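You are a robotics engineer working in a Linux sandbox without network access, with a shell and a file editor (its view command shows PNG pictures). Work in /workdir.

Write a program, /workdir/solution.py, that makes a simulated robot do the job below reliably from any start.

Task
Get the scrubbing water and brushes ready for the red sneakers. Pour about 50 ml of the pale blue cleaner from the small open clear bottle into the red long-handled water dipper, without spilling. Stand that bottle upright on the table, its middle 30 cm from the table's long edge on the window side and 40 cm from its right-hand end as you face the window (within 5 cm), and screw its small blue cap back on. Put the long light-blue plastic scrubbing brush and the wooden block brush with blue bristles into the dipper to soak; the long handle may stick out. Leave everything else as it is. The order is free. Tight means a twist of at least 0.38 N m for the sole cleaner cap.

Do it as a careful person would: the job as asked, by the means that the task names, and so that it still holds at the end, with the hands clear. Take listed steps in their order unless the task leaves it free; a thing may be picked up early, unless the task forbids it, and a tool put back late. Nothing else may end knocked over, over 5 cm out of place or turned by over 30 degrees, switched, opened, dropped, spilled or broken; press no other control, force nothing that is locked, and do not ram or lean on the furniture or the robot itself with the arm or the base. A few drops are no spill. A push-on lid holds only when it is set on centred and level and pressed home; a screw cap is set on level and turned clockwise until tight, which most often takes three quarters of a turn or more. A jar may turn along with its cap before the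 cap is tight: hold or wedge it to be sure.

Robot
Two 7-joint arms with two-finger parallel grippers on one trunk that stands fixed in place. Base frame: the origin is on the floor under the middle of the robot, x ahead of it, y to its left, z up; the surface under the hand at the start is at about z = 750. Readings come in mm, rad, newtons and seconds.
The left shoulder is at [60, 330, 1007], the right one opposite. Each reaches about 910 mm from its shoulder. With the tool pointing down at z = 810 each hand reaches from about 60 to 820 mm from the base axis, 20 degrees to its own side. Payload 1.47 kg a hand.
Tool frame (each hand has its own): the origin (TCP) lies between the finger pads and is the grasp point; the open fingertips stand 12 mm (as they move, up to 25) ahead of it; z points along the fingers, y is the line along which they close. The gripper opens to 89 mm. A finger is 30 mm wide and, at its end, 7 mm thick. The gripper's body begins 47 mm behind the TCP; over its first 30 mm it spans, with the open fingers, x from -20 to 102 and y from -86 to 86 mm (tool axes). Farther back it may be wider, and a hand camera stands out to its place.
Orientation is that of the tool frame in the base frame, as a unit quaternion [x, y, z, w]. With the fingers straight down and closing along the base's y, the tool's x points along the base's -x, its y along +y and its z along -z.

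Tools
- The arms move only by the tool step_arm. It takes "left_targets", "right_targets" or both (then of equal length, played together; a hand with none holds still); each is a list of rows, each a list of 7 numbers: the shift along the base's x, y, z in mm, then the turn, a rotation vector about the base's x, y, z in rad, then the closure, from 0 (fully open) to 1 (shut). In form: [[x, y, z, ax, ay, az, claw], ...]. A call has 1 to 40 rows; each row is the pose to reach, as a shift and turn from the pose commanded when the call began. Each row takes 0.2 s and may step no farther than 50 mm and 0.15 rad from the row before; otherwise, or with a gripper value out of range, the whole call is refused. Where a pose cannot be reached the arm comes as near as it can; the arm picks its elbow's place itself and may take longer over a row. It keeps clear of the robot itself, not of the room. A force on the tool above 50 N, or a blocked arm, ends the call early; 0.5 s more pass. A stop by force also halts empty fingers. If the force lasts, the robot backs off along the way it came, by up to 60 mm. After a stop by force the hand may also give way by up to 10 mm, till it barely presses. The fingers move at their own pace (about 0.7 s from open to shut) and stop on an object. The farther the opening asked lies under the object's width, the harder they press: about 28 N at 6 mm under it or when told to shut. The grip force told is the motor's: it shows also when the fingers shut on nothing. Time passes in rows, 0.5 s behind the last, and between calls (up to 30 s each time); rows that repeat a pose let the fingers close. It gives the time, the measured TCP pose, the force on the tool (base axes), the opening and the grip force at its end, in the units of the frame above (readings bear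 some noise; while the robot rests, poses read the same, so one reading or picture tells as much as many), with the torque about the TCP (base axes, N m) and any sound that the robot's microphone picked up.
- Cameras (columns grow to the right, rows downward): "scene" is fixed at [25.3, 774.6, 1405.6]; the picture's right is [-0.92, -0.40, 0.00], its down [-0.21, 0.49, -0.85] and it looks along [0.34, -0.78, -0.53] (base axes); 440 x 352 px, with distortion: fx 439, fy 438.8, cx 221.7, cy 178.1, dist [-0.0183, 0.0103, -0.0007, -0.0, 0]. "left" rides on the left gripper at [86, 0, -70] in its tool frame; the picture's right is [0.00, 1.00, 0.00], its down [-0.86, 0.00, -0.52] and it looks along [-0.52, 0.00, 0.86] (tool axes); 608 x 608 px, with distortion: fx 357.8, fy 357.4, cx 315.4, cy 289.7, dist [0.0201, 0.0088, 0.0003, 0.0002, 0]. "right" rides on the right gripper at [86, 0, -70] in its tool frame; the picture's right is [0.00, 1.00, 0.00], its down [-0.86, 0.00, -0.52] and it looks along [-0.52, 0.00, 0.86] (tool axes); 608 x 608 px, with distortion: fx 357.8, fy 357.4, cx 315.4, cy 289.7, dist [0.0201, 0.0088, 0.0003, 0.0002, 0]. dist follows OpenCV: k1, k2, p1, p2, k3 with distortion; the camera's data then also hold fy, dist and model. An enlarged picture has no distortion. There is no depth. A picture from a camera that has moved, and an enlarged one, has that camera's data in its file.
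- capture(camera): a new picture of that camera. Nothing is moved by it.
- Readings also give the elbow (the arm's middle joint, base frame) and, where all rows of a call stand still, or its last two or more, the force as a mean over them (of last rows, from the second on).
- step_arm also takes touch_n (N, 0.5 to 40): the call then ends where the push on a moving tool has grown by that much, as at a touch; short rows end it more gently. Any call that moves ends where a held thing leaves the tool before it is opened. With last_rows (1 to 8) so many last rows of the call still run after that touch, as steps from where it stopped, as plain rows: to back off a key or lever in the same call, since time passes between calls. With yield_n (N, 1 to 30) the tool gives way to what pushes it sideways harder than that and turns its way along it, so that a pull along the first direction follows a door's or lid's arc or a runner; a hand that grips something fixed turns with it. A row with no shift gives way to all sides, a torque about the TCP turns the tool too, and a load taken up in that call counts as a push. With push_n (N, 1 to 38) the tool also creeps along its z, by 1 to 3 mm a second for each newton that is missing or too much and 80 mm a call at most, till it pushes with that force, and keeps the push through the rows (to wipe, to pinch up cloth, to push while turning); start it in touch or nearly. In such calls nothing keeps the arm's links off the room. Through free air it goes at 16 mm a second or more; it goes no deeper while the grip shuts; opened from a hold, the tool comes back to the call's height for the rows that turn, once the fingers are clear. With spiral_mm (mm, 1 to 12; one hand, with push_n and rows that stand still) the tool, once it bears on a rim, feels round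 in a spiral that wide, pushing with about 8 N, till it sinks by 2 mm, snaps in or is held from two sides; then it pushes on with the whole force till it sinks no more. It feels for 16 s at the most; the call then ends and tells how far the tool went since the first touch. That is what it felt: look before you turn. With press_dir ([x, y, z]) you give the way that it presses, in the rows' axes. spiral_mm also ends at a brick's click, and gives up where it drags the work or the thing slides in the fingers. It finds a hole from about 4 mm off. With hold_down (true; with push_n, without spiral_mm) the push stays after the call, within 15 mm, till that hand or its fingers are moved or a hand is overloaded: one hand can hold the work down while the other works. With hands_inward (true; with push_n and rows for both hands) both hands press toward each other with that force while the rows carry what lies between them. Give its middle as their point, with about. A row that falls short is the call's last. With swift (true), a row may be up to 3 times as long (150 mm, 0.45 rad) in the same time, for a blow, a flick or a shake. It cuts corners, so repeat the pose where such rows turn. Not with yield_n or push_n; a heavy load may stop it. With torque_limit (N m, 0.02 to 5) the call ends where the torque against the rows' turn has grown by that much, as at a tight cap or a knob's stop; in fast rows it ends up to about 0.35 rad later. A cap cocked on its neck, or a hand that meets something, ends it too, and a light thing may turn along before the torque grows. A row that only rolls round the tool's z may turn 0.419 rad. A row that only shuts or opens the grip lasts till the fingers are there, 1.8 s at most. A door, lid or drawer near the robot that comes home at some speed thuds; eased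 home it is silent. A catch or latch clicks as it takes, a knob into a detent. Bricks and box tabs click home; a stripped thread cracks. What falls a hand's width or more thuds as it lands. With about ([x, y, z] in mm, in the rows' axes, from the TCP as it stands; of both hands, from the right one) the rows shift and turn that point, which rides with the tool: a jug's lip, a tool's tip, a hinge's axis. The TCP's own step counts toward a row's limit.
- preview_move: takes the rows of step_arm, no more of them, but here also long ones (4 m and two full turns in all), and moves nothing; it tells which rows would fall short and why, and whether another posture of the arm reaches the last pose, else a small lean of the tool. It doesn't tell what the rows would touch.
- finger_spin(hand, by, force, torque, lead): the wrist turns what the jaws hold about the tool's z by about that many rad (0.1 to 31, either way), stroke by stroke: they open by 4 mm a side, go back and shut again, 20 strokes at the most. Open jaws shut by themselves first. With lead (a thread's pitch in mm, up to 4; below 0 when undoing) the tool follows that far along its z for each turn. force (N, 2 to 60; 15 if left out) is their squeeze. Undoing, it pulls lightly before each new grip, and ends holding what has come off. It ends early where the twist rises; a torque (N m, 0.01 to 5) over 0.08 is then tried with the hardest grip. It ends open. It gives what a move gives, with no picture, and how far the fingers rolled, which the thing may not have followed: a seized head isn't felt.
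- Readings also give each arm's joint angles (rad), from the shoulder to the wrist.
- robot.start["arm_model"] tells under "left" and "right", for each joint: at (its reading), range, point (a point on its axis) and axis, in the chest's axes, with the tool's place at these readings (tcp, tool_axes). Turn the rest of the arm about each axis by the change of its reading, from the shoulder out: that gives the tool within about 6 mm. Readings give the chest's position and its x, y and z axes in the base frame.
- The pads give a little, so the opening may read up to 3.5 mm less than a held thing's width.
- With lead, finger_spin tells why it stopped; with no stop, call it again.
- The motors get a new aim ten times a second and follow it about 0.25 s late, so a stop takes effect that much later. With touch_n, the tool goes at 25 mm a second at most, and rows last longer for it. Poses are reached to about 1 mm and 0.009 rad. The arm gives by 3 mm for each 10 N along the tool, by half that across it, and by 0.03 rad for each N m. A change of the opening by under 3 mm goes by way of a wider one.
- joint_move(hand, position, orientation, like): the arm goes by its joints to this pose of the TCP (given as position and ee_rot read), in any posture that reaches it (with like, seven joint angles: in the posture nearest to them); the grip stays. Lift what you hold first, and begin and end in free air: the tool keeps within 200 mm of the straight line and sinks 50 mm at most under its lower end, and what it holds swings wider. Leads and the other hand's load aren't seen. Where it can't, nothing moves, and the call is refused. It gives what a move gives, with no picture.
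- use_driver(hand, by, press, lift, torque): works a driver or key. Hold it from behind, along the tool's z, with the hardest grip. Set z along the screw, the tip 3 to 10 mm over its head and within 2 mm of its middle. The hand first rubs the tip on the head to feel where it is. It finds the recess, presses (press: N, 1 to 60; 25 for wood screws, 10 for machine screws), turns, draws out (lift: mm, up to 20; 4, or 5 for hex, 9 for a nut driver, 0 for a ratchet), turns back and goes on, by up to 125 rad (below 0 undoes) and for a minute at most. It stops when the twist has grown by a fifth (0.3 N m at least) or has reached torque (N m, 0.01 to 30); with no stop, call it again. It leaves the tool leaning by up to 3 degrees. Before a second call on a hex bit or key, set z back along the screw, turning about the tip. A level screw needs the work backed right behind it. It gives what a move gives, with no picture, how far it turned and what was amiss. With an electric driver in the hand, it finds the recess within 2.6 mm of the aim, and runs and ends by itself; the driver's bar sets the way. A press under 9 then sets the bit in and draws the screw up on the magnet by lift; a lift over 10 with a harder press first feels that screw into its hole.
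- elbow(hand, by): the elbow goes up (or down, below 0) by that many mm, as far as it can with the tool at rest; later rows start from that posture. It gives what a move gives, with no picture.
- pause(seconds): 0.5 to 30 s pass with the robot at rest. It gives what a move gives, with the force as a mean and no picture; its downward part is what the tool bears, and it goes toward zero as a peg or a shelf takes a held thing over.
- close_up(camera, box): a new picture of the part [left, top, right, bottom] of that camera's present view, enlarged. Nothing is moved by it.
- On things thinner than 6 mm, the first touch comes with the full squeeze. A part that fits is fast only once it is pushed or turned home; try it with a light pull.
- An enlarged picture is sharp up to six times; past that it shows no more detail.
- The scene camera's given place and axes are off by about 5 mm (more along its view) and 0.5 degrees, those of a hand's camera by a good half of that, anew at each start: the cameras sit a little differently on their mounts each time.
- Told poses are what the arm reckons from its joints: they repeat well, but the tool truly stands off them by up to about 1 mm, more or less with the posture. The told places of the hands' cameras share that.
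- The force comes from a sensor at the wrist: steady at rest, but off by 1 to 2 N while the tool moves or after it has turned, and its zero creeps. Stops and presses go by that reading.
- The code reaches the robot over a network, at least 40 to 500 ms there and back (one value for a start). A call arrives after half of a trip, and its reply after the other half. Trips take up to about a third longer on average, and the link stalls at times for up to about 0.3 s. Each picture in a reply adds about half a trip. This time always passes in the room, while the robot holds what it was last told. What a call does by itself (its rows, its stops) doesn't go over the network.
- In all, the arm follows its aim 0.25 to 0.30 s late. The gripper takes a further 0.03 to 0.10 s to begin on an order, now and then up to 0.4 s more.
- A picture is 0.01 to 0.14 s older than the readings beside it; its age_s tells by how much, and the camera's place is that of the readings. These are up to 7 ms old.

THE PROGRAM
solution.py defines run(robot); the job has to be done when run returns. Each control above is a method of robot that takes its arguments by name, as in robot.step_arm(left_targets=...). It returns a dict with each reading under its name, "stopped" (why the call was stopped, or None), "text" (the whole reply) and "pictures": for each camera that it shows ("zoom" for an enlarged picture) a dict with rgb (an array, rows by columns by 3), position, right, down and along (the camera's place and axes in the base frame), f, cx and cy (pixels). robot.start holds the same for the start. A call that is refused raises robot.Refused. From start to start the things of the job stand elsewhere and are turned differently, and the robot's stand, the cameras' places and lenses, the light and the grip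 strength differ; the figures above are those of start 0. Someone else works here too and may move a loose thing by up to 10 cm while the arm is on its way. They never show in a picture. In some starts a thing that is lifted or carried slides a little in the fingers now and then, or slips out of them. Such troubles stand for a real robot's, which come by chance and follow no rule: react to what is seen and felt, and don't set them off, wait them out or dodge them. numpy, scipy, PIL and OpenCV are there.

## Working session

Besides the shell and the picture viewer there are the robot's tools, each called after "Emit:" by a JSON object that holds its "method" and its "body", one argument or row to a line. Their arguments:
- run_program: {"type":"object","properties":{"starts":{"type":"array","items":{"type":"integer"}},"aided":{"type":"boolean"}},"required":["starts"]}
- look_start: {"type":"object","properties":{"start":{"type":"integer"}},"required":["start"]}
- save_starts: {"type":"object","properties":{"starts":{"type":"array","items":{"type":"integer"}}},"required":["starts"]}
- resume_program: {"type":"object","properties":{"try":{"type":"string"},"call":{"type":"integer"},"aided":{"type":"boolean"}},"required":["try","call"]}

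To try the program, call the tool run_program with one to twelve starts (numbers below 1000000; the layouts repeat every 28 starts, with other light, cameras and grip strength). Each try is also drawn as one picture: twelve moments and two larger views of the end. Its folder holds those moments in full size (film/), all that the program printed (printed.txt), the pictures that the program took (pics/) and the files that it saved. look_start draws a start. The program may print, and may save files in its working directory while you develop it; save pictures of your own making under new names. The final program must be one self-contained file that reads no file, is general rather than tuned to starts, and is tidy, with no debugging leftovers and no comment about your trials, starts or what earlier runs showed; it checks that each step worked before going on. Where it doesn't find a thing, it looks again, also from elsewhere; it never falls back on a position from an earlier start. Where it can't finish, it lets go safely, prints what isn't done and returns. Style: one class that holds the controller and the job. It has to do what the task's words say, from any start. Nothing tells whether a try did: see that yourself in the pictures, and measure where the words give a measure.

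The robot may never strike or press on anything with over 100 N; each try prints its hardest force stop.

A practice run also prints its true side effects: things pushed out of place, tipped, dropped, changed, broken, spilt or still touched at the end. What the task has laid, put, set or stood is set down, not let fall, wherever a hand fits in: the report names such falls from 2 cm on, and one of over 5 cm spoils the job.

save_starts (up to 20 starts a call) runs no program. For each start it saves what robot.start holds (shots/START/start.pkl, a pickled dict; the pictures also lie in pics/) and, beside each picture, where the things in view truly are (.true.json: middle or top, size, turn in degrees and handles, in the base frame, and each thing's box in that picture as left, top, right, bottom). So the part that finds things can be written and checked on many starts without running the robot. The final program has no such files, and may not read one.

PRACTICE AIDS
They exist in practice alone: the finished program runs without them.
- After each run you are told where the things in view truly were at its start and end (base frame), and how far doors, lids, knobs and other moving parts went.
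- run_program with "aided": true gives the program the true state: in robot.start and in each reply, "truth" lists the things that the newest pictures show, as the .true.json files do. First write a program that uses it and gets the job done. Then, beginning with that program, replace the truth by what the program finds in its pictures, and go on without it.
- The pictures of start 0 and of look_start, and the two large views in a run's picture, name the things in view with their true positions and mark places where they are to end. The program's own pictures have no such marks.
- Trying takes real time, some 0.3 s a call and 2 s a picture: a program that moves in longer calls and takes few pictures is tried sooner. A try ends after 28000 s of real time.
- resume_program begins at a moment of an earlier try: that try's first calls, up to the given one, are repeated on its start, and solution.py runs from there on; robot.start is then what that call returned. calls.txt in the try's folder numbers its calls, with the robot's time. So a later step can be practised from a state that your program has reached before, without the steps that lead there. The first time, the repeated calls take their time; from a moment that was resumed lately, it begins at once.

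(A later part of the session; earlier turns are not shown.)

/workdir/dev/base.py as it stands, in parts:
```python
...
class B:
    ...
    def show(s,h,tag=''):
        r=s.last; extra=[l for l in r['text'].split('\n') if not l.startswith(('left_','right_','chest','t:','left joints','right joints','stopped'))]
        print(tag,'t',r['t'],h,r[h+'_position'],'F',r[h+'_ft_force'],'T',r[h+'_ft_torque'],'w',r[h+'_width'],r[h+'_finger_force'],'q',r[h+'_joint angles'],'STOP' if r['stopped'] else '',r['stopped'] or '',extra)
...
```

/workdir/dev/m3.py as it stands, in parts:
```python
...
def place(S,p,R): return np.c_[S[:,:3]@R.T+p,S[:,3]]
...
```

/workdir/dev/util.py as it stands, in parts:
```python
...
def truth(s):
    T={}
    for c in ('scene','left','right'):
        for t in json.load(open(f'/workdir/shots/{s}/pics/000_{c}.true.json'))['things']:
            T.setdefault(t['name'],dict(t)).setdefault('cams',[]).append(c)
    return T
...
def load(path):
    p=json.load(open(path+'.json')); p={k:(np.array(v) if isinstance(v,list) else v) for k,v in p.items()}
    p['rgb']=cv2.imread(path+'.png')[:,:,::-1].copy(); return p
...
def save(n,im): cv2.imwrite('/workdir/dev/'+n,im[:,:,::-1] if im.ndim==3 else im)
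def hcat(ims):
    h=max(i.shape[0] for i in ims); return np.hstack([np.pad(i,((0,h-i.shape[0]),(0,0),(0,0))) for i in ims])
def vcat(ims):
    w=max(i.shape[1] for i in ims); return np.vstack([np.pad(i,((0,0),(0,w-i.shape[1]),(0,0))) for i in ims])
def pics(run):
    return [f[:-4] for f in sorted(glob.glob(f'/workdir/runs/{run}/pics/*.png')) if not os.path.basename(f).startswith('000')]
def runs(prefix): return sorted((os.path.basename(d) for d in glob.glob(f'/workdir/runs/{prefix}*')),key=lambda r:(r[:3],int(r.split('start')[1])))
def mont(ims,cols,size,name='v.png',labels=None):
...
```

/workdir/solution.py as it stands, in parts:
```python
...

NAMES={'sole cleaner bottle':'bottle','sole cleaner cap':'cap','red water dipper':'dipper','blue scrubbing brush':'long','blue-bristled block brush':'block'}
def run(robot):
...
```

View /workdir/dev/v.png

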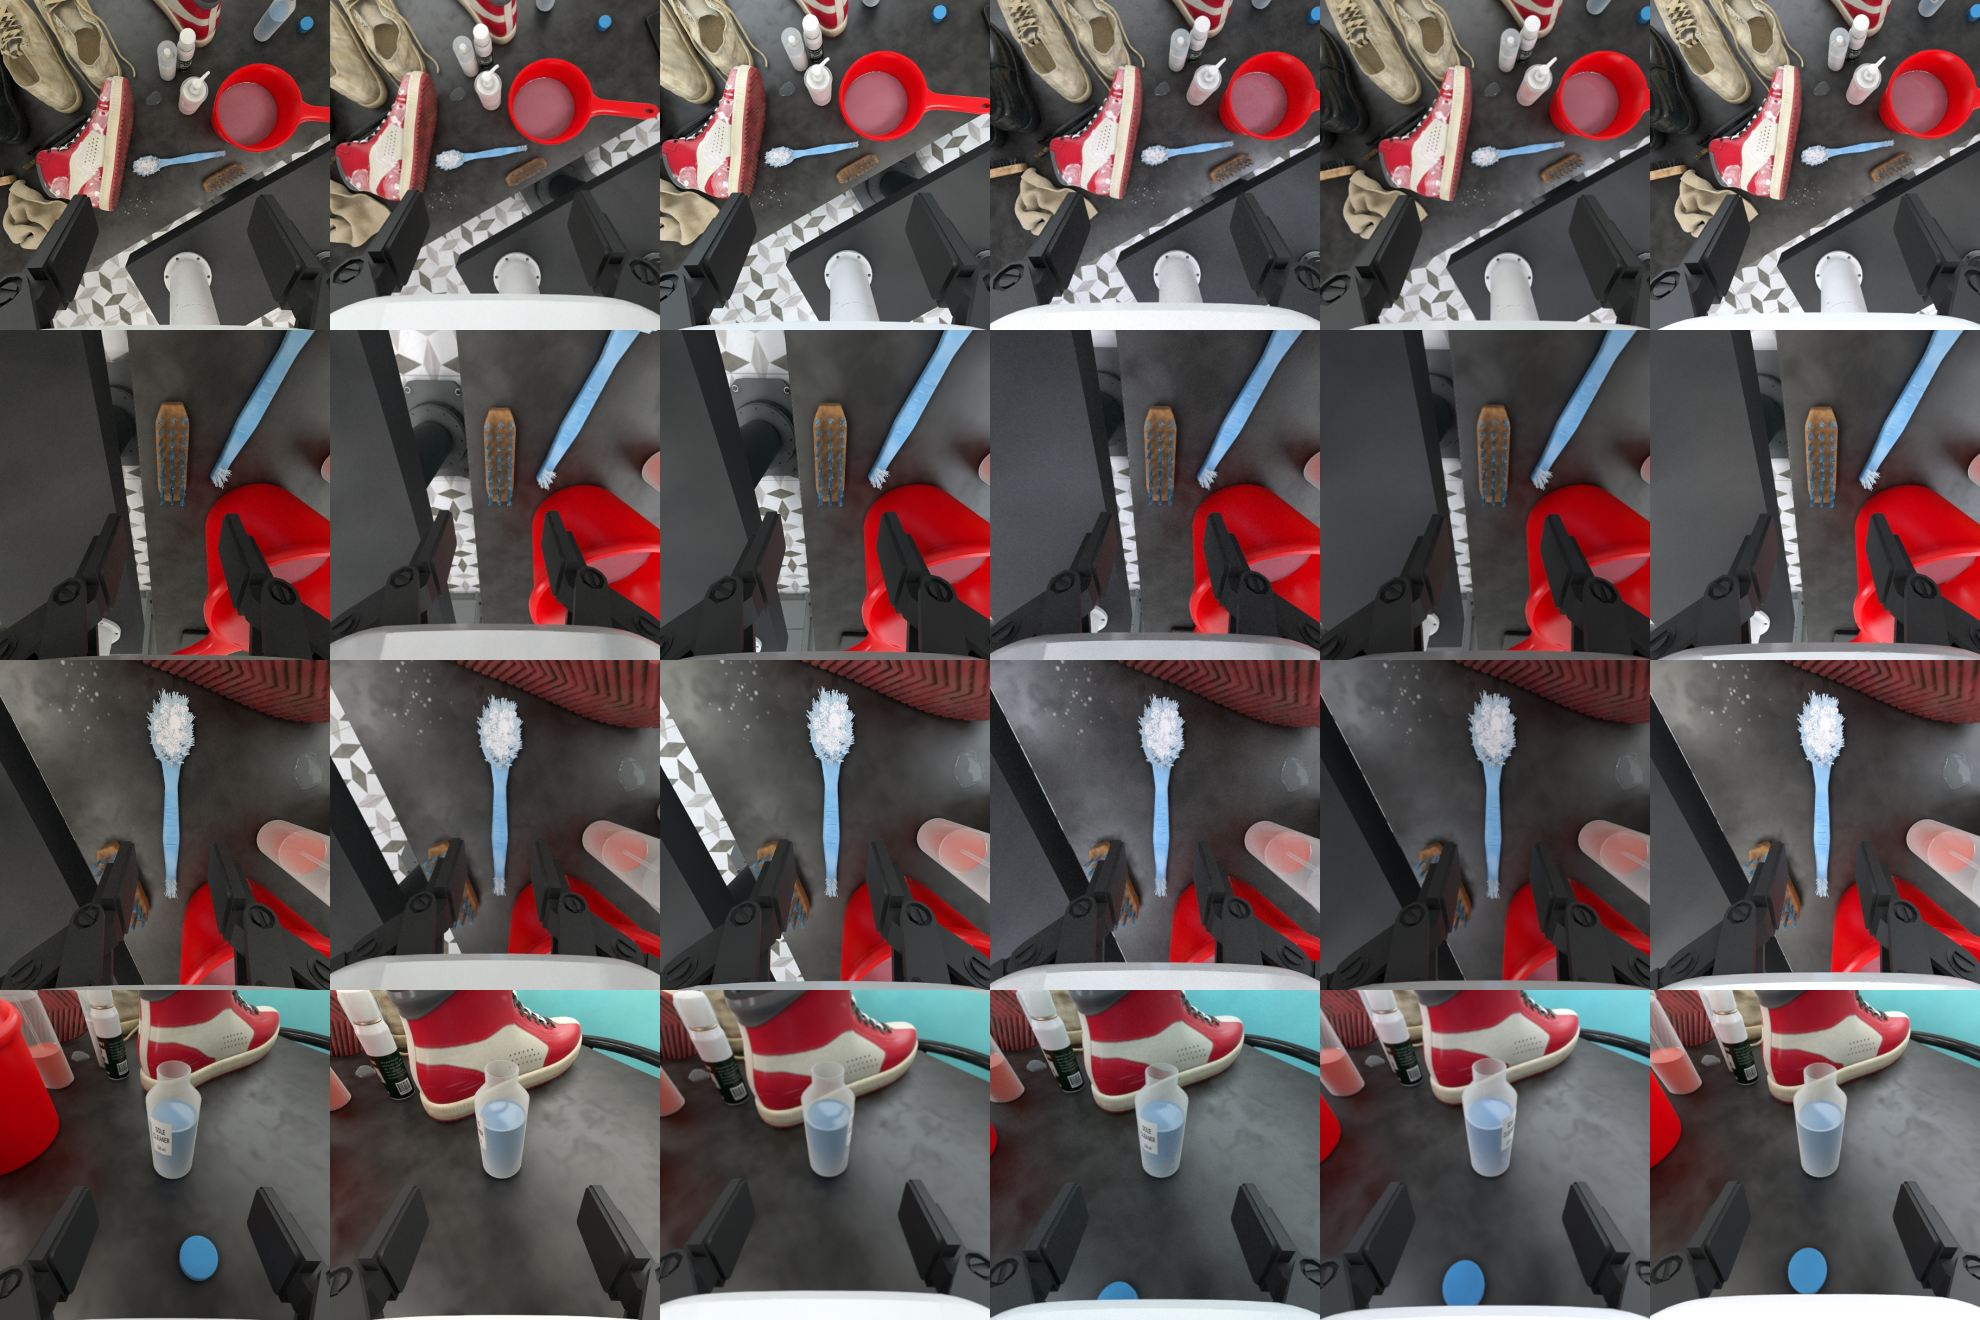

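```bash
mkdir -p /workdir/dev/src; cd /workdir/dev; cat > src/a_head.py <<'E'
"""Gets the scrubbing water and the brushes ready for the red sneakers.

The robot surveys the table with its hand cameras, pours the cleaner into the dipper, stands the
bottle at its place, screws the cap on while the other hand holds the bottle, and lays both brushes
into the dipper. Lengths are in mm and angles in degrees unless a name says otherwise.
"""
import itertools

import cv2
import numpy as np
from scipy import ndimage, optimize
from scipy.spatial.transform import Rotation

UP = np.array([0.0, 0.0, 1.0])
TABLE = 750.0

# Round things as (radius, height) from the foot up.
BOTTLE = [(21, 0), (22, 1.5), (22, 90), (12, 103), (12, 116)]
CAP = [(15, 0), (15, 14)]
BOWL = [(63, 0), (77, 108), (83, 111), (83, 115)]
BOTTLE_WALL = 1.0


# ---------------------------------------------------------------- geometry

def heading(azimuth):
    """The level unit vector that points along an azimuth."""
    return np.array([np.cos(np.radians(azimuth)), np.sin(np.radians(azimuth)), 0.0])


def azimuth_of(vector):
    return float(np.degrees(np.arctan2(vector[1], vector[0])))


def on_table(xy):
    return np.array([xy[0], xy[1], TABLE])


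def apart(a, b):
    """The level distance between two points."""
    return float(np.hypot(a[0] - b[0], a[1] - b[1]))


def turned(axis, angle):
    return Rotation.from_rotvec(np.asarray(axis) * np.radians(angle)).as_matrix()


def frame(azimuth, pitch, camera_below=False):
    """Tool axes with the fingers along an azimuth, pitched down, and closing level."""
    z = heading(azimuth) * np.cos(np.radians(pitch)) - UP * np.sin(np.radians(pitch))
    y = heading(azimuth + (90 if camera_below else -90))
    return np.column_stack([np.cross(y, z), y, z])


def turned_surface(profile):
    """Points all over the side of a round thing, about its foot."""
    radii, heights = np.array(profile, float).T
    height, angle = np.meshgrid(np.linspace(0, heights[-1], int(heights[-1]) + 1), np.radians(np.arange(0, 360, 3)))
    radius = np.interp(height, heights, radii)
    return np.stack([radius * np.cos(angle), radius * np.sin(angle), height], -1).reshape(-1, 3)


def fingertip_lead(opening):
    """How far the fingertips stand ahead of the TCP."""
    return float(np.interp(opening, [0, 30, 60, 89], [25, 24, 19.5, 12]))


def hand_spheres(opening):
    """The gripper, its camera and the wrist as rows of x, y, z and radius in the tool frame."""
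    tip, knuckle = fingertip_lead(opening), np.interp(opening, [0, 89], [48, 86])
    spheres = [(0, y, -67, 25) for y in (-28, 0, 28)]
    spheres += [(0, 0, -170, 40), (0, 0, -210, 42), (0, 0, -250, 44), (-46, 0, -90, 18), (-46, 0, -105, 18)]
    spheres += [(91, 0, -80, 20), (60, 0, -103, 10)]
    for side in (-1, 1):
        spheres += [(x, side * (opening / 2 + 4), tip - back, 5.5) for x in (-10, 0, 10) for back in (5, 18, 31)]
        spheres += [(x, side * (opening / 2 + 11), tip - 45, 9) for x in (-7, 7)]
        spheres += [(0, side * (opening / 2 + knuckle + 4) / 2, tip - 56, 10), (0, side * (knuckle - 8), tip - 68, 9)]
        spheres += [(0, side * 19, -97, 32), (0, side * 10, -130, 37)]
    return np.array(spheres, float)

E
cat > src/c_vision.py <<'E'

# ---------------------------------------------------------------- pictures

def prepare(raw):
    """Adds to a picture its camera matrices and its colours with the cast taken out."""
    picture = dict(raw)
    picture["position"] = np.array(raw["position"], float)
    picture["axes"] = np.array([raw["right"], raw["down"], raw["along"]], float)
    picture["matrix"] = np.array([[raw["f"], 0, raw["cx"]], [0, raw.get("fy", raw["f"]), raw["cy"]], [0, 0, 1]], float)
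    picture["dist"] = np.array(raw.get("dist", np.zeros(5)), float)
    rgb = cv2.GaussianBlur(np.asarray(raw["rgb"], np.float32), (0, 0), 0.8) + 1
    high, low = rgb.max(2), rgb.min(2)
    grey = rgb[(low > 0.75 * high) & (high > 30) & (high < 200)]
    if len(grey) > 1000:
        rgb /= np.median(grey / grey.mean(1, keepdims=True), axis=0)
    picture["colour"] = rgb
    picture["hsv"] = cv2.split(cv2.cvtColor(rgb, cv2.COLOR_RGB2HSV))
    return picture


def project(picture, points):
    """The pixels at which base-frame points show."""
    local = (points - picture["position"]) @ picture["axes"].T
    x, y = np.moveaxis(local[..., :2] / np.maximum(local[..., 2:], 1.0), -1, 0)
    k1, k2, p1, p2, k3 = picture["dist"]
    r2 = np.minimum(x * x + y * y, 2.5)
    radial = 1 + r2 * (k1 + r2 * (k2 + r2 * k3))
    bent = np.stack([x * radial + 2 * p1 * x * y + p2 * (r2 + 2 * x * x),
                     y * radial + 2 * p2 * x * y + p1 * (r2 + 2 * y * y)], -1)
    return bent * np.diag(picture["matrix"])[:2] + picture["matrix"][:2, 2]


def on_plane(picture, pixels, height):
    """Where the pixels' rays meet the level plane at that height above the table."""
    flat = cv2.undistortPoints(np.asarray(pixels, float).reshape(-1, 1, 2), picture["matrix"], picture["dist"])[:, 0]
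    rays = np.column_stack([flat, np.ones(len(flat))]) @ picture["axes"]
    reach = (TABLE + height - picture["position"][2]) / np.minimum(rays[:, 2], -1e-3)
    return picture["position"] + rays * reach[:, None]


def sample(image, pixels):
    """The image's values at the pixels; NaN outside it."""
    return ndimage.map_coordinates(image, [pixels[..., 1], pixels[..., 0]], output=float, order=1, cval=np.nan)


def pixels_per_mm(picture, point):
    return picture["f"] / max((point - picture["position"]) @ picture["axes"][2], 30.0)


def coloured(picture, hue, saturation, darkest):
    """The mask of pixels within a range of hue and one of saturation."""
    h, s, v = picture["hsv"]
    return ((h - hue[0]) % 360 <= hue[1] - hue[0]) & (s >= saturation[0]) & (s <= saturation[1]) & (v >= darkest)


def paleness(picture):
    return np.log(picture["colour"][..., 2] + 15)


def blueness(picture):
    return np.log((picture["colour"][..., 2] + 15) / (picture["colour"][..., 0] + 15))


def blue_excess(picture):
    return np.maximum(picture["colour"][..., 2] - picture["colour"][..., 0], 0) / 100


def red_excess(picture):
    return np.maximum(picture["colour"][..., 0] - picture["colour"][..., 1], 0) / 150


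def patches(picture, mask, height, closing):
    """The outlines of the mask's patches, the largest first, as points on a level plane."""
    kernel = cv2.getStructuringElement(cv2.MORPH_ELLIPSE, (closing, closing))
    mask = cv2.morphologyEx(mask.astype(np.uint8), cv2.MORPH_OPEN, np.ones((2, 2), np.uint8))
    mask = cv2.morphologyEx(mask, cv2.MORPH_CLOSE, kernel)
    contours = sorted(cv2.findContours(mask, cv2.RETR_EXTERNAL, cv2.CHAIN_APPROX_NONE)[0], key=cv2.contourArea)
    return [on_plane(picture, c[:, 0], height) for c in contours[::-1] if cv2.contourArea(c) > 60]


def bounding_box(points):
    """The middle, length, width and azimuth of the smallest rectangle round level points."""
    middle, (a, b), angle = cv2.minAreaRect(points[:, :2].astype(np.float32))
    return on_table(middle), max(a, b), min(a, b), angle if a >= b else angle + 90


def outline(picture, points):
    """Which of a body's points make its outline in the picture, and the outward directions there."""
    pixels = project(picture, points)
    offset = pixels - pixels.mean(0)
    spread, axes = np.linalg.eigh(np.cov(offset.T))
    even = offset @ axes / np.sqrt(spread) @ axes.T
    sector = ((np.arctan2(even[:, 1], even[:, 0]) / (2 * np.pi) + 0.5) * 72).astype(int) % 72
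    order = np.lexsort((np.hypot(*even.T), sector))
    chosen = order[np.append(np.diff(sector[order]) > 0, True)]
    tangent = np.roll(pixels[chosen], -1, 0) - np.roll(pixels[chosen], 1, 0)
    return chosen, tangent[:, ::-1] * [1, -1] / (np.linalg.norm(tangent, axis=1, keepdims=True) + 1e-9)


def edge_steps(picture, image, points, outward, gap):
    """By how much the image falls across an outline, squashed to between -1 and 1."""
    pixels = project(picture, points)
    step = sample(image, pixels - outward * gap) - sample(image, pixels + outward * gap)
    return np.tanh(np.nan_to_num(step) / 0.4)


def fit_outline(picture, image, surface, place, guess):
    """Adjusts the values with which place(values, surface) puts a body's outline on the image's edges.

    Gives the values and the share of the outline along which an edge shows.
    """
    values = np.array(guess, float)
    for gap, stride in ((4.0, 3.0), (1.5, 1.0)):
        chosen, outward = outline(picture, place(values, surface))
        values = optimize.minimize(
            lambda trial: -edge_steps(picture, image, place(trial, surface[chosen]), outward, gap).mean(),
            values, method="Nelder-Mead",
            options={"initial_simplex": np.vstack([values, values + stride * np.eye(len(values))]),
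                     "xatol": 0.03, "fatol": 1e-4}).x
    steps = edge_steps(picture, image, place(values, surface[chosen]), outward, 2.0)
    return values, float((steps > 0.25).mean())


def fit_standing(picture, image, profile, guess, span):
    """The foot of a round thing that stands within span of the guess, and how well its outline shows."""
    surface = turned_surface(profile)
    steps = np.linspace(-span, span, 21)
    feet = on_table(guess) + np.array([(x, y, 0) for x in steps for y in steps])
    chosen, outward = outline(picture, surface + on_table(guess))
    gap = max(2.0, span / 10 * pixels_per_mm(picture, on_table(guess)))
    best = feet[edge_steps(picture, image, feet[:, None] + surface[chosen], outward, gap).mean(1).argmax()]
    xy, share = fit_outline(picture, image, surface, lambda xy, points: points + on_table(xy), best[:2])
    return {"at": on_table(xy), "share": share}


def best_of(finds, least):
    return max((find for find in finds if find["share"] >= least), key=lambda find: find["share"], default=None)


def share_inside(picture, mask, points):
    """The share of the points that show inside the mask."""
    return float(np.mean(sample(mask.astype(np.float32), project(picture, points)) > 0.5))


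def ring(middle, radius):
    return middle + radius * np.array([heading(azimuth) for azimuth in range(0, 360, 5)])


def see_cap(picture):
    mask = coloured(picture, (195, 220), (0.45, 1), 60)
    finds = []
    for patch in patches(picture, mask, 10, 3):
        middle, length, width, _ = bounding_box(patch)
        if width > 20 and length < 55:
            find = fit_standing(picture, blue_excess(picture), CAP, middle, 10)
            if share_inside(picture, mask, ring(find["at"] + UP * CAP[-1][1], 11)) > 0.7:
                finds.append(find)
    return best_of(finds, 0.75)


def see_bottle(picture):
    mask = coloured(picture, (198, 230), (0.12, 0.8), 60)
    finds = []
    for patch in patches(picture, mask, 40, 5)[:8]:
        middle, length, width, _ = bounding_box(patch)
        if 12 < width < 70 and 25 < length < 260:
            find = fit_standing(picture, paleness(picture), BOTTLE, middle, 35)
            if share_inside(picture, mask, ring(find["at"] + UP * 25, 12)) > 0.25:
                finds.append(find)
    return best_of(finds, 0.6)


def see_dipper(picture):
    mask = coloured(picture, (-12, 10), (0.75, 1), 60)
    finds = []
    for patch in patches(picture, mask, BOWL[-1][1], 7)[:3]:
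        middle, length, width, azimuth = bounding_box(patch)
        if width > 80 and 140 < length < 450:
            for shift in (-1, 1):
                guess = middle + heading(azimuth) * shift * max(length / 2 - BOWL[-1][0], 0)
                finds.append(fit_standing(picture, red_excess(picture), BOWL, guess, 50))
    dipper = best_of(finds, 0.55)
    if dipper:
        rings = np.array([ring(dipper["at"] + UP * 118, radius) for radius in range(95, 210, 10)])
        red = np.nan_to_num(sample(mask.astype(np.float32), project(picture, rings))).sum(0)
        dipper["azimuth"] = 5.0 * ndimage.gaussian_filter1d(red, 1, mode="wrap").argmax()
    return dipper


def see_long_brush(picture):
    """The long brush's middle, and the azimuth from its handle to its head."""
    mask = coloured(picture, (198, 235), (0.12, 0.7), 70)
    closing = int(7 * picture["f"] / (picture["position"][2] - TABLE)) | 1
    for patch in patches(picture, mask, 14, closing):
        middle, length, width, azimuth = bounding_box(patch)
        if 205 < length < 275 and 22 < width < 75:
            along, across = (patch - middle) @ heading(azimuth), (patch - middle) @ heading(azimuth + 90)
            if np.ptp(across[along > 65]) < np.ptp(across[along < -65]):
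                along = -along
            tail, neck = (patch[abs(along - station) < 20].mean(0) for station in (-70, 10))
            azimuth = azimuth_of(neck - tail)
            along = (patch - neck) @ heading(azimuth)
            return {"at": on_table(neck + heading(azimuth) * (along.min() + along.max()) / 2), "azimuth": azimuth}
    return None


def see_block_brush(picture):
    """The middle and azimuth of the wooden block that has blue bristles."""
    wood, bristles = coloured(picture, (14, 42), (0.36, 0.9), 35), coloured(picture, (185, 230), (0.12, 1), 30)
    closing = int(9 * picture["f"] / (picture["position"][2] - TABLE)) | 1
    for patch in patches(picture, wood, 14, closing):
        middle, length, width, azimuth = bounding_box(patch)
        if 92 < length < 135 and 15 < width < 52:
            tufts = np.array([middle + heading(azimuth) * a + heading(azimuth + 90) * b + UP * 30
                              for a in range(-45, 46, 2) for b in range(-30, 31, 2)])
            if share_inside(picture, bristles, tufts) > 0.004:
                return {"at": middle, "azimuth": azimuth, "tufts": share_inside(picture, bristles, tufts)}
    return None


SEE = {"bottle": see_bottle, "cap": see_cap, "dipper": see_dipper,
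       "long brush": see_long_brush, "block brush": see_block_brush}

E
cat > build.sh <<'E'
cd /workdir/dev; cat src/*.py > main.py
E
cat > tv.py <<'E'
import sys,time; from util import *; import main as M
def tr(T):
    o={}
    for k,n in (('bottle','bottle'),('cap','cap'),('dipper','dipper'),('long','long brush'),('block','block brush')):
        if k in T:
            c=np.array(T[k]['centre'],float); y=T[k]['yaw']
            if k=='dipper': c=c-M.heading(y)*71
            if k=='long': y+=180
            o[n]=(c,y)
    return o
if __name__=='__main__':
  for name in sys.argv[2:]:
    name=[n for n in M.SEE if n.startswith(name)][0]; print(name); t0=time.time();n=0
    for r in runs(sys.argv[1]):
        log=json.load(open(f'/workdir/runs/{r}/log.json')); s=r[4:]+': '
        for i,(f,T) in enumerate(zip(pics(r),log)):
            p=M.prepare(load(f)); o=M.SEE[name](p); n+=1
            if o:
                c,y=tr({**log[-1],**T})[name]; d=o['at']-c
                s+=f"[{i} {d[0]:.0f},{d[1]:.0f}"+(f" {o['share']:.2f}"[0:5] if 'share' in o else '')+(f" {(o['azimuth']-y+90)%(180 if 'block' in name else 360)-90:.0f}d" if 'azimuth' in o else '')+(f" {o['tufts']:.3f}" if 'tufts' in o else '')+"]"
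        print(s)
    print('s/pic',(time.time()-t0)/n)
E
sh build.sh; python3 tv.py 010 bottle cap dipper long block
```

```text
bottle
start1: [0 -3,-1 1.00][1 -3,2 1.00][2 -2,-0 1.00][3 -2,0 0.69][4 -1,2 0.76][8 -1,0 1.00][10 -1,-3 1.00][11 -0,-2 0.99][12 -1,-0 1.00]
start2: [0 -1,-0 1.00][1 -1,-1 0.72][2 -4,6 1.00][8 1,1 0.83][10 0,-2 1.00][11 0,-1 0.88]
start4: [0 1,3 1.00][2 3,-1 1.00][8 0,1 1.00][10 -2,3 1.00][11 -2,3 0.85]
start6: [0 -0,2 1.00][1 1,1 1.00][2 -2,3 1.00][8 -1,0 1.00][10 -2,1 1.00][11 -2,-1 0.83][12 -5,2 0.71]
start7: [0 1,1 1.00][1 1,3 0.88][2 -2,-3 0.90][4 6,-3 0.68][8 2,3 1.00][10 -1,1 1.00][11 -1,2 0.92][12 3,-4 0.78]
start8: [0 -1,1 1.00][1 -1,-0 0.83][2 -0,1 1.00][4 -1,0 0.94][8 -3,-1 1.00][10 -2,1 1.00][11 -2,0 1.00][12 -0,2 1.00]
s/pic 0.09831394293369392
cap
start1: [0 -4,-2 1.00][2 -2,0 1.00][3 -2,2 1.00][8 -2,-1 1.00][9 -2,-1 1.00][10 -2,-3 1.00][11 -1,-3 1.00]
start2: [0 -2,-1 1.00][2 -3,6 1.00][3 -6,9 1.00][8 -0,0 1.00][9 -0,0 1.00][12 -5,1 1.00]
start4: [0 0,4 1.00][2 2,-2 1.00][3 4,-3 1.00][8 0,3 1.00][9 2,2 1.00][12 2,-1 1.00]
start6: [0 -0,3 1.00][1 1,2 1.00][2 -1,6 0.93][8 -1,2 1.00][9 -1,1 1.00]
start7: [0 1,0 1.00][1 0,2 1.00][8 2,2 1.00][9 2,2 1.00][10 -0,2 1.00][11 -1,1 0.85]
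start8: [0 -1,1 1.00][1 -1,1 1.00][2 0,2 0.85][8 -2,0 1.00][9 -1,-0 1.00][11 -0,2 1.00]
s/pic 0.06632884343465169
dipper
start1: [2 -4,0 0.83 0d][3 -3,-5 0.88 0d][4 -2,1 0.68 0d][6 -1,-0 0.57 0d][8 -3,-1 0.60 70d]
start2: [2 -2,3 0.99 0d][3 -2,2 0.96 0d][4 -3,-3 0.74 0d][8 -2,0 0.62 70d][12 -4,-2 0.85 0d]
start4: [2 -1,-1 1.00 0d][3 2,-2 0.74 0d][4 -0,-0 0.69 0d][6 0,-0 0.60 0d][8 1,2 0.57 70d][12 -0,-0 0.69 0d]
start6: [0 0,1 0.71 105d][3 -2,-2 0.94 210d][4 -3,-3 0.74 0d][8 -0,0 0.62 70d]
start7: [0 1,0 0.76 5d][3 -3,-7 0.93 210d][4 2,-1 0.68 0d][6 2,-2 0.60 0d][8 1,1 0.58 70d]
start8: [0 -2,-2 0.65 105d][3 -1,-4 0.94 210d][4 -2,-2 0.75 0d][8 -3,-2 0.64 70d]
s/pic 0.08105084223624988
long brush
start1: [3 -3,0 0d][6 -1,-1 -0d][7 -0,-1 -0d][12 -2,-1 0d]
start2: [3 -4,2 -0d][6 -2,-3 -0d][7 -2,-1 -0d][12 -3,-3 -0d]
start4: [3 1,0 0d][6 1,-1 0d][7 1,-1 0d][12 1,0 0d]
start6: [2 4,0 -0d][3 -2,0 0d][7 -1,-2 -0d][12 -1,-0 0d]
start7: [2 -2,-3 0d][3 -5,-1 0d][6 -1,-11 0d][7 2,-2 0d][12 2,-5 0d]
start8: [2 1,-2 0d][3 -2,1 1d][6 0,-20 -6d][7 -1,-2 0d][12 -1,-2 0d]
s/pic 0.06072380909552941
block brush
start1: [3 -1,1 1d 0.031][4 0,1 0d 0.052][5 0,-0 0d 0.139][6 2,-0 3d 0.073][12 1,0 1d 0.045]
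start2: [2 9,8 -14d 0.120][4 -0,-4 1d 0.053][5 -1,-2 -0d 0.140][6 7,2 8d 0.077][12 1,-2 0d 0.006]
start4: [4 2,-0 -0d 0.054][5 1,-1 0d 0.139][6 4,-0 2d 0.100][12 3,-1 0d 0.014]
start6: [2 15,9 10d 0.140][3 271,486 -19d 0.004][4 1,-2 1d 0.037][5 0,-3 -0d 0.128][6 3,4 0d 0.056][12 13,9 14d 0.037]
start7: [2 8,5 11d 0.151][3 1,3 4d 0.035][4 4,-2 0d 0.037][5 4,-2 -0d 0.130][6 7,-3 4d 0.055][12 16,4 16d 0.046]
start8: [2 2,5 0d 0.245][3 2,1 0d 0.041][4 1,-3 0d 0.058][5 0,-2 1d 0.135][6 3,-2 3d 0.065][12 8,1 7d 0.072]
s/pic 0.0729301801094642
```

```bash
cd /workdir/dev; cat > t.py <<'E'
from util import *; import main as M
ims=[]
for f in [pics('010_start2')[2],pics('010_start7')[3],pics('010_start6')[2],pics('008_start3')[2],'/workdir/shots/0/pics/000_right','/workdir/shots/1/pics/000_right','/workdir/shots/1/pics/000_left',pics('010_start7')[0]]:
    p=M.prepare(load(f)); 
    s=int(f.split('start')[1].split('/')[0]) if 'runs' in f else int(f.split('/')[3])
    c=np.array(truth(s)['red water dipper']['centre'])-M.heading(-125)*71
    o=M.fit_standing(p,M.red_excess(p),M.BOWL,c,10); print(o['at']-c,o['share'])
    S=M.turned_surface(M.BOWL)+o['at']; ch,_=M.outline(p,S); uv=M.project(p,S[ch]); m=uv.mean(0); r=np.abs(uv-m).max()+12
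    k=225/r; A=np.array([[k,0,225-k*m[0]],[0,k,225-k*m[1]]]); im=cv2.warpAffine(p['rgb'],A,(450,450),flags=cv2.INTER_CUBIC)
    for q in uv: cv2.circle(im,tuple(np.round(A@[*q,1]).astype(int)),1,(0,255,0),-1)
    ims.append(im)
mont(ims,4,450)
E
python3 t.py
```

```text
[ -1.60676976   3.33165666 -62.        ] 0.9861111111111112
[ -3.41260085  -7.47904389 -62.        ] 0.9305555555555556
[ -3.40210599   0.98056117 -62.        ] 0.6527777777777778
[ -0.34541813  -7.99001232 -62.        ] 0.4722222222222222
[ -0.94459806  -1.7856179  -62.        ] 0.8888888888888888
[  0.19593576   7.72533788 -62.        ] 0.6666666666666666
[ -4.0174226   -0.20682206 -62.        ] 0.5972222222222222
[  0.86774012   0.24325287 -62.        ] 0.7638888888888888
```

View /workdir/dev/v.png

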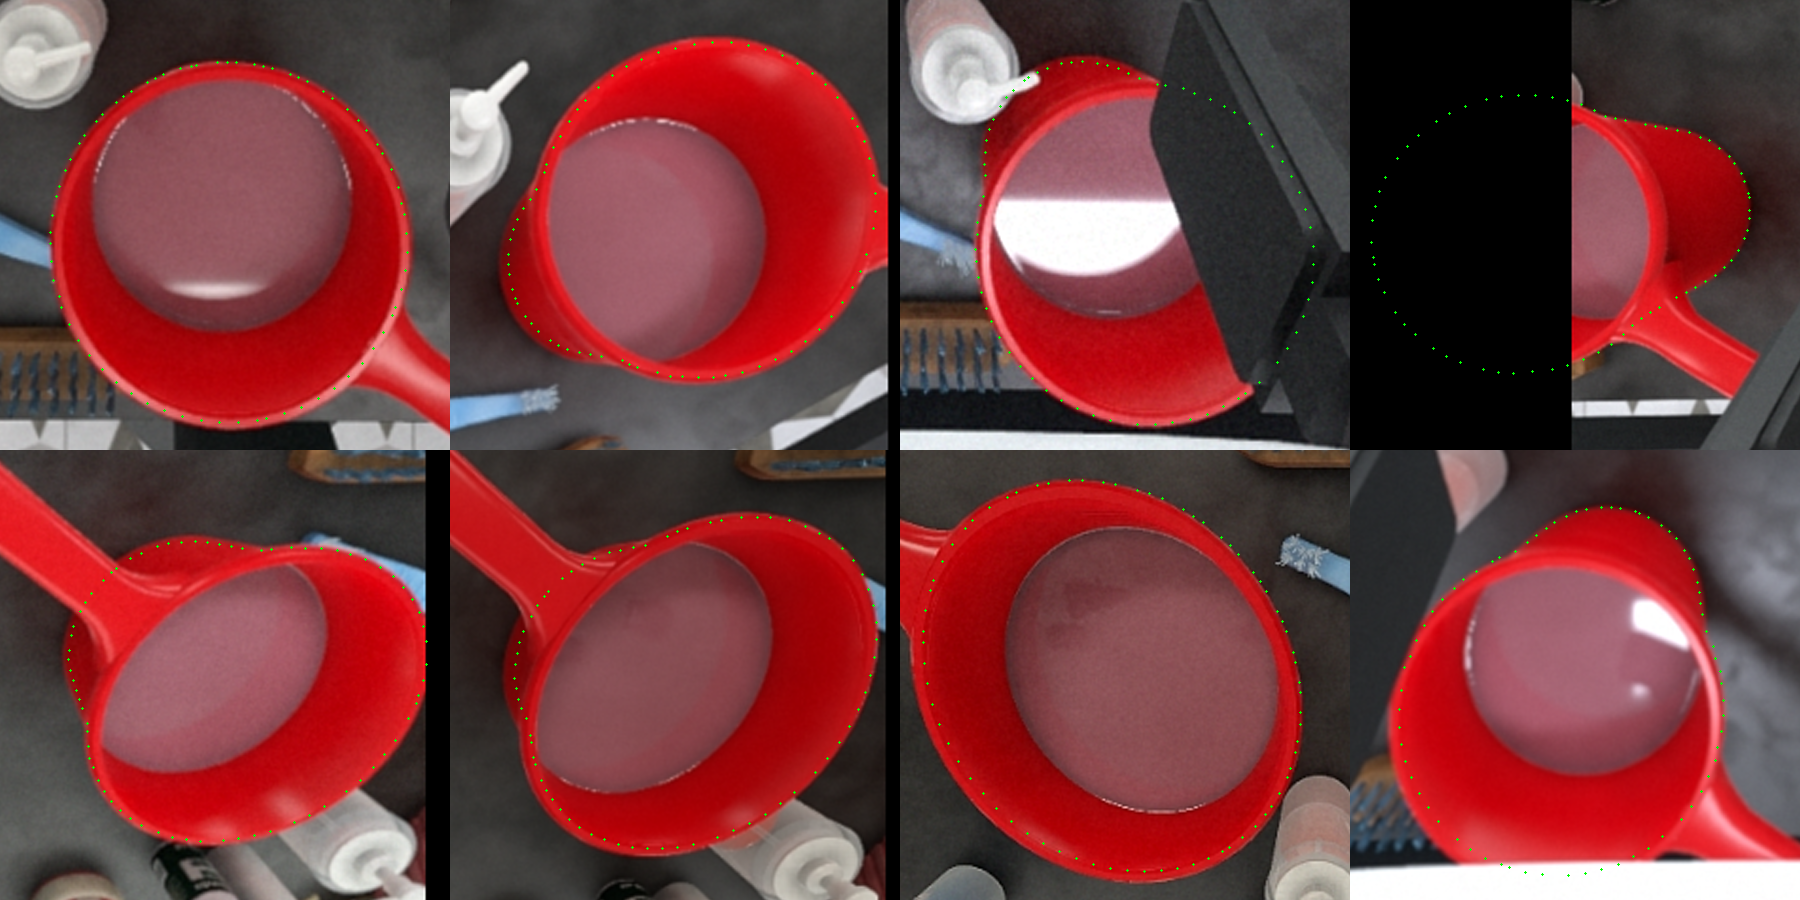

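```bash
cd /workdir/dev; cat > t.py <<'E'
from util import *; import main as M, itertools
D=[]
for r in runs('010'):
    s=int(r.split('start')[1]); c=np.array(truth(s)['red water dipper']['centre'])-M.heading(-125)*71
    for i in (3,4):
        p=M.prepare(load(pics(r)[i])); D.append((p,M.red_excess(p),c))
def sc(prof,D):
    o=[]
    for p,im,c in D:
        S=M.turned_surface(prof); xy,_=M.fit_outline(p,im,S,lambda xy,P:P+M.on_table(xy),c[:2]); S=S+M.on_table(xy); ch,n=M.outline(p,S)
        o.append([M.edge_steps(p,im,S[ch],n,1.0).mean(),*(xy-c[:2])])
    return np.round(np.mean(o,0),3),np.round(np.std(o,0)[1:],1)
for b,r,h in [(63,83,115),(65,84,115),(66,85,115),(66,84,117),(66,84,114),(66,85,113),(68,85,115),(66,86,115)]:
    print(b,r,h,sc([(b-4,0),(b,5),(78,h-7),(r,h-4),(r,h)],D))
D=[]
for r in runs('010'):
    s=int(r.split('start')[1]); c=np.array(truth(s)['sole cleaner bottle']['centre'])
    for i in (10,11):
        p=M.prepare(load(pics(r)[i])); D.append((p,M.paleness(p),c))
for prof in [M.BOTTLE,[(22,0),(22,90),(12,103),(12,116)],[(22,0),(22,88),(12,102),(12,116)],[(22.3,0),(22.3,90),(12.3,103),(12.3,116)]]: print(prof,sc(prof,D))
E
python3 t.py
```

```text
63 83 115 (array([ 0.497, -1.695, -1.851]), array([1.9, 2.7]))
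65 84 115 (array([ 0.599, -0.894, -2.811]), array([1.9, 2.3]))
66 85 115 (array([ 0.657, -0.573, -3.317]), array([2.1, 2.1]))
66 84 117 (array([ 0.676, -0.69 , -2.624]), array([2. , 2.2]))
66 84 114 (array([ 0.59 , -0.697, -3.448]), array([2. , 2.3]))
66 85 113 (array([ 0.612, -0.419, -4.057]), array([2.1, 2.4]))
68 85 115 (array([ 0.692, -0.231, -4.25 ]), array([2.3, 2.3]))
66 86 115 (array([ 0.628, -0.424, -3.629]), array([2.3, 2.1]))
[(21, 0), (22, 1.5), (22, 90), (12, 103), (12, 116)] (array([ 0.737, -1.149,  0.22 ]), array([0.9, 1.8]))
[(22, 0), (22, 90), (12, 103), (12, 116)] (array([ 0.742, -0.903,  0.573]), array([0.9, 1.9]))
[(22, 0), (22, 88), (12, 102), (12, 116)] (array([ 0.714, -0.833,  0.653]), array([0.8, 1.9]))
[(22.3, 0), (22.3, 90), (12.3, 103), (12.3, 116)] (array([ 0.773, -0.852,  0.699]), array([0.9, 1.9]))
```

```bash
cd /workdir/dev; python3 - <<'E'
import re
s=open('src/a_head.py').read()
s=s.replace("[(21, 0), (22, 1.5), (22, 90)","[(22, 0), (22, 90)").replace("[(63, 0), (77, 108), (83, 111), (83, 115)]","[(64, 0), (68, 5), (78, 110), (84, 113), (84, 117)]")
open('src/a_head.py','w').write(s)
s=open('src/c_vision.py').read()
a=s.index("    dipper = best_of(finds, 0.55)"); b=s.index("def see_long_brush")
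s=s[:a]+"    return best_of(finds, 0.55)\n\n\n"+s[b:]
s=s.replace(''', "tufts": share_inside(picture, bristles, tufts)''','')
s+='''
def see_level(picture, foot):
    """The height of the liquid in the standing bottle, from the bright disc of its surface."""
    heights = np.arange(8.0, BOTTLE[1][1], 0.25)
    discs = np.array([ring(foot + UP * height, BOTTLE[0][0] - BOTTLE_WALL) for height in heights])
    pixels = project(picture, discs)
    tangent = np.roll(pixels, 1, 1) - np.roll(pixels, -1, 1)
    outward = tangent[..., ::-1] * [1, -1] / np.linalg.norm(tangent, axis=-1, keepdims=True)
    steps = edge_steps(picture, 3 * paleness(picture) + blue_excess(picture), discs, outward, 2.0)
    inside = sample(blueness(picture), pixels - 3 * outward)
    score = np.where(inside > 0.08, steps, 0).mean(1)
    return (float(heights[score.argmax()]), score.max(), score[abs(heights-heights[score.argmax()])>5].max())


def see_held(picture, image, profile, foot, axes):
    """The foot and axes of a held round thing that may have slid or swung about its y since last seen."""
    def place(values, points):
        middle = UP * profile[-1][1] / 2
        swing = Rotation.from_rotvec(np.radians([values[3], values[4], 0])).as_matrix()
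        return foot + ((points - middle) @ swing.T + middle + values[:3]) @ axes.T

    surface = turned_surface(profile)
    values, share = fit_outline(picture, image, surface, place, np.zeros(5))
    return values, share


def see_table_corner(picture, inside):
    """The table's far right corner and the azimuth across the table, looking out from a point on it."""
    image = np.log(picture["hsv"][2] + 10)
    along, out = np.arange(-400.0, 400, 4), np.arange(0.0, 700, 2)

    def edge(azimuth):
        points = inside + out[:, None, None] * heading(azimuth) + along[:, None] * heading(azimuth + 90)
        values = sample(image, project(picture, points))
        steps = np.nan_to_num(values[4:] - values[:-4])
        support = np.tanh(np.maximum(steps - 0.15, 0) / 0.15).sum(1) * 4
        return support.max(), out[2 + ndimage.gaussian_filter1d(support, 1).argmax()], azimuth

    support, far, azimuth = max(edge(azimuth) for azimuth in np.arange(-20, 20.1, 0.5))
    end_support, end, _ = edge(azimuth - 90)
    return inside + heading(azimuth) * far + heading(azimuth - 90) * end, azimuth, support, end_support


def bare_table(picture):
    """The mask of pixels that look like the plain grey table top."""
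    _, saturation, value = picture["hsv"]
    shade = np.log(cv2.GaussianBlur(value, (0, 0), 1.0) + 10)
    rough = cv2.morphologyEx(shade, cv2.MORPH_GRADIENT, np.ones((5, 5), np.uint8)) > 0.17
    plain = (cv2.blur(saturation, (5, 5)) < 0.3) & ~rough & (value < 190)
    plain = cv2.morphologyEx(plain.astype(np.uint8), cv2.MORPH_OPEN, np.ones((5, 5), np.uint8))
    for x, y, z, radius in picture["hand"]:
        middle = np.array([x, y, z])
        if (middle - picture["position"]) @ picture["axes"][2] > 30:
            cv2.circle(plain, project(picture, middle).astype(int), int((radius + 6) * pixels_per_mm(picture, middle)), 0, -1)
    _, labels, stats, _ = cv2.connectedComponentsWithStats(plain, connectivity=4)
    large = (stats[labels, cv2.CC_STAT_AREA] > 2500) & (plain > 0)
    return cv2.dilate(large.astype(np.float32), np.ones((5, 5), np.uint8))


GRID = np.stack(np.meshgrid(np.arange(150.0, 1000, 10), np.arange(-700.0, 600, 10), TABLE + np.arange(5.0, 200, 10), indexing="ij"), -1)


def carve_heights(pictures):
    """How high things may reach over each cell of the grid: no picture sees the table through them."""
    free, seen = np.zeros(GRID.shape[:3], bool), np.zeros(GRID.shape[:3], int)
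    for picture in pictures:
        bare = sample(bare_table(picture), project(picture, GRID))
        free |= bare > 0.5
    solid = np.cumprod(~free, axis=2)
    return solid.sum(2) * 10.0, (~free).sum(2)*10.

'''
open('src/c_vision.py','w').write(s)
E
sh build.sh; cat > t.py <<'E'
from util import *; import main as M
np.set_printoptions(precision=2,suppress=True)
for f in [pics(r)[11] for r in runs('010')]+['/workdir/runs/005_start0/pics/%s_right'%k for k in('004','079')]:
    p=M.prepare(load(f)); o=M.see_bottle(p); print(f[14:],o['at'],np.array(M.see_level(p,o['at'])))
for r in runs('010'):
    s=int(r.split('start')[1]); t=np.array(truth(s)['red water dipper']['centre'])-[368,-41,812]
    p=M.prepare(load(pics(r)[1])); o=M.see_table_corner(p,np.array([600,-300,750.])); print(o[0]-t,np.array(o[1:]))
def toolof(p):
    C=np.array([[0,1,0],[-.857,0,-.515],[-.515,0,.857]]); R=p['axes'].T@C; return p['position']-R@[86,0,-70],R
for k in '009 014 018 022 029 033 039 043 050 054 060 065 071'.split():
    p=M.prepare(load('/workdir/runs/005_start0/pics/%s_right'%k)); t,R=toolof(p); A=R@M.frame(0,20).T
    print(k,*M.see_held(p,M.paleness(p),M.BOTTLE,t-A[:,2]*50,A))
ims=[]
for r in runs('010')[:4]:
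    P=[M.prepare(load(f)) for f in pics(r)[:4]+[f'/workdir/runs/{r}/pics/000_{h}' for h in('left','right')]]
    for p in P:
        t,R=toolof(p); S=M.hand_spheres(89); p['hand']=np.c_[t+S[:,:3]@R.T,S[:,3]]
    for H in M.carve_heights(P): ims.append(cv2.resize(cv2.applyColorMap((H[::-1,::-1]*1.27).astype(np.uint8),cv2.COLORMAP_JET)[...,::-1],None,fx=4,fy=4,interpolation=0))
    p=P[2]; ims.append(cv2.resize((p['rgb']*(1-0.5*M.bare_table(p)[...,None]*[1,-1,1])).clip(0,255).astype(np.uint8),(340,340)))
    p=P[0]; ims.append(cv2.resize((p['rgb']*(1-0.5*M.bare_table(p)[...,None]*[1,-1,1])).clip(0,255).astype(np.uint8),(340,340)))
save('v.png',vcat([hcat(ims[i:i+4]) for i in range(0,16,4)]))
E
python3 t.py; grep -n TRUTH ../runs/005_start0/printed.txt | cut -c40-170 | head -14
```

```text
010_start1/pics/033_right [ 508.87 -140.62  750.  ] [74.    0.65  0.18]
010_start2/pics/033_right [640.25 -82.93 750.  ] [74.    0.75  0.15]
010_start4/pics/034_right [636.76 -60.98 750.  ] [73.25  0.67  0.14]
010_start6/pics/033_right [ 569.99 -189.88  750.  ] [72.5   0.66  0.16]
010_start7/pics/033_right [ 552.79 -192.2   750.  ] [74.    0.68  0.19]
010_start8/pics/033_right [ 539.73 -194.68  750.  ] [72.75  0.75  0.27]
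005_start0/pics/004_right [ 637.08 -104.23  750.  ] [72.5   0.71  0.22]
005_start0/pics/079_right [ 657.56 -213.31  750.  ] [50.75  0.62  0.15]
[ 881.95 -782.63  750.  ] [-16.   156.58 151.38]
[ 669.51 -731.39  750.  ] [  5.   192.91 135.47]
[ 647.21 -571.34  750.  ] [  9.   175.98 158.03]
[ 947.91 -625.35  750.  ] [ -2.5  180.43 266.87]
[ 955.56 -621.39  750.  ] [ -1.   191.26 283.6 ]
[ 947.18 -622.6   750.  ] [ -2.   179.73 264.02]
009 [ 1.46  0.41 -0.74  0.27 -0.56] 0.8888888888888888
014 [ 1.7   0.43  0.87  0.34 -0.13] 0.7916666666666666
018 [ 1.43  0.56 -0.59  0.5  -0.54] 0.9166666666666666
022 [ 1.41  0.38 -0.55  0.23 -0.79] 0.9583333333333334
029 [ 1.42  0.43 -0.59  0.33 -0.68] 0.9305555555555556
033 [ 1.39  0.4  -0.48  0.26 -0.78] 0.9444444444444444
039 [ 1.44  0.4  -0.58  0.29 -0.67] 0.9444444444444444
043 [ 1.43  0.41 -0.2   0.23 -0.73] 0.9861111111111112
050 [ 1.43  0.41 -0.61  0.33 -0.7 ] 0.9305555555555556
054 [ 1.55  0.45 -0.15  0.3  -0.82] 0.9305555555555556
060 [ 1.46  0.42 -0.62  0.33 -0.66] 0.9444444444444444
065 [ 1.49  0.44 -0.15  0.32 -0.75] 0.9166666666666666
071 [ 0.3   0.39 -0.67 -0.06 -1.95] 0.7916666666666666
e', 'centre': [638.0, -106.0, 957.0], 'size': [44.0, 44.0, 116.0], 'yaw': 134.0, 'tilt': 0, 'foot_top_z': [899.0, 1016.0]}
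le', 'centre': [414.0, -53.0, 957.0], 'size': [44.0, 44.0, 116.0], 'yaw': -167.0, 'tilt': 0, 'foot_top_z': [899.0, 1015.0]}
, 'centre': [368.0, -41.0, 812.0], 'size': [296.0, 153.0, 124.0], 'yaw': -125.0, 'tilt': 0, 'foot_top_z': [750.0, 874.0], 'handles'
le', 'centre': [415.0, -53.0, 957.0], 'size': [44.0, 44.0, 116.0], 'yaw': -166.0, 'tilt': 0, 'foot_top_z': [899.0, 1015.0]}
, 'centre': [368.0, -41.0, 812.0], 'size': [296.0, 153.0, 124.0], 'yaw': -125.0, 'tilt': 0, 'foot_top_z': [750.0, 874.0], 'handles'
le', 'centre': [415.0, -53.0, 958.0], 'size': [44.0, 44.0, 116.0], 'yaw': -166.0, 'tilt': 0, 'foot_top_z': [900.0, 1016.0]}
, 'centre': [368.0, -41.0, 812.0], 'size': [296.0, 153.0, 124.0], 'yaw': -125.0, 'tilt': 0, 'foot_top_z': [750.0, 874.0], 'handles'
le', 'centre': [415.0, -53.0, 957.0], 'size': [44.0, 44.0, 116.0], 'yaw': -166.0, 'tilt': 0, 'foot_top_z': [899.0, 1015.0]}
, 'centre': [368.0, -41.0, 812.0], 'size': [296.0, 153.0, 124.0], 'yaw': -125.0, 'tilt': 0, 'foot_top_z': [750.0, 874.0], 'handles'
le', 'centre': [415.0, -55.0, 956.0], 'size': [44.0, 44.0, 116.0], 'yaw': -158.0, 'tilt': 2, 'foot_top_z': [897.0, 1015.0]}
, 'centre': [368.0, -41.0, 812.0], 'size': [296.0, 153.0, 124.0], 'yaw': -125.0, 'tilt': 0, 'foot_top_z': [750.0, 874.0], 'handles'
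le', 'centre': [657.0, -215.0, 808.0], 'size': [44.0, 44.0, 116.0], 'yaw': 127.0, 'tilt': 0, 'foot_top_z': [750.0, 866.0]}
```

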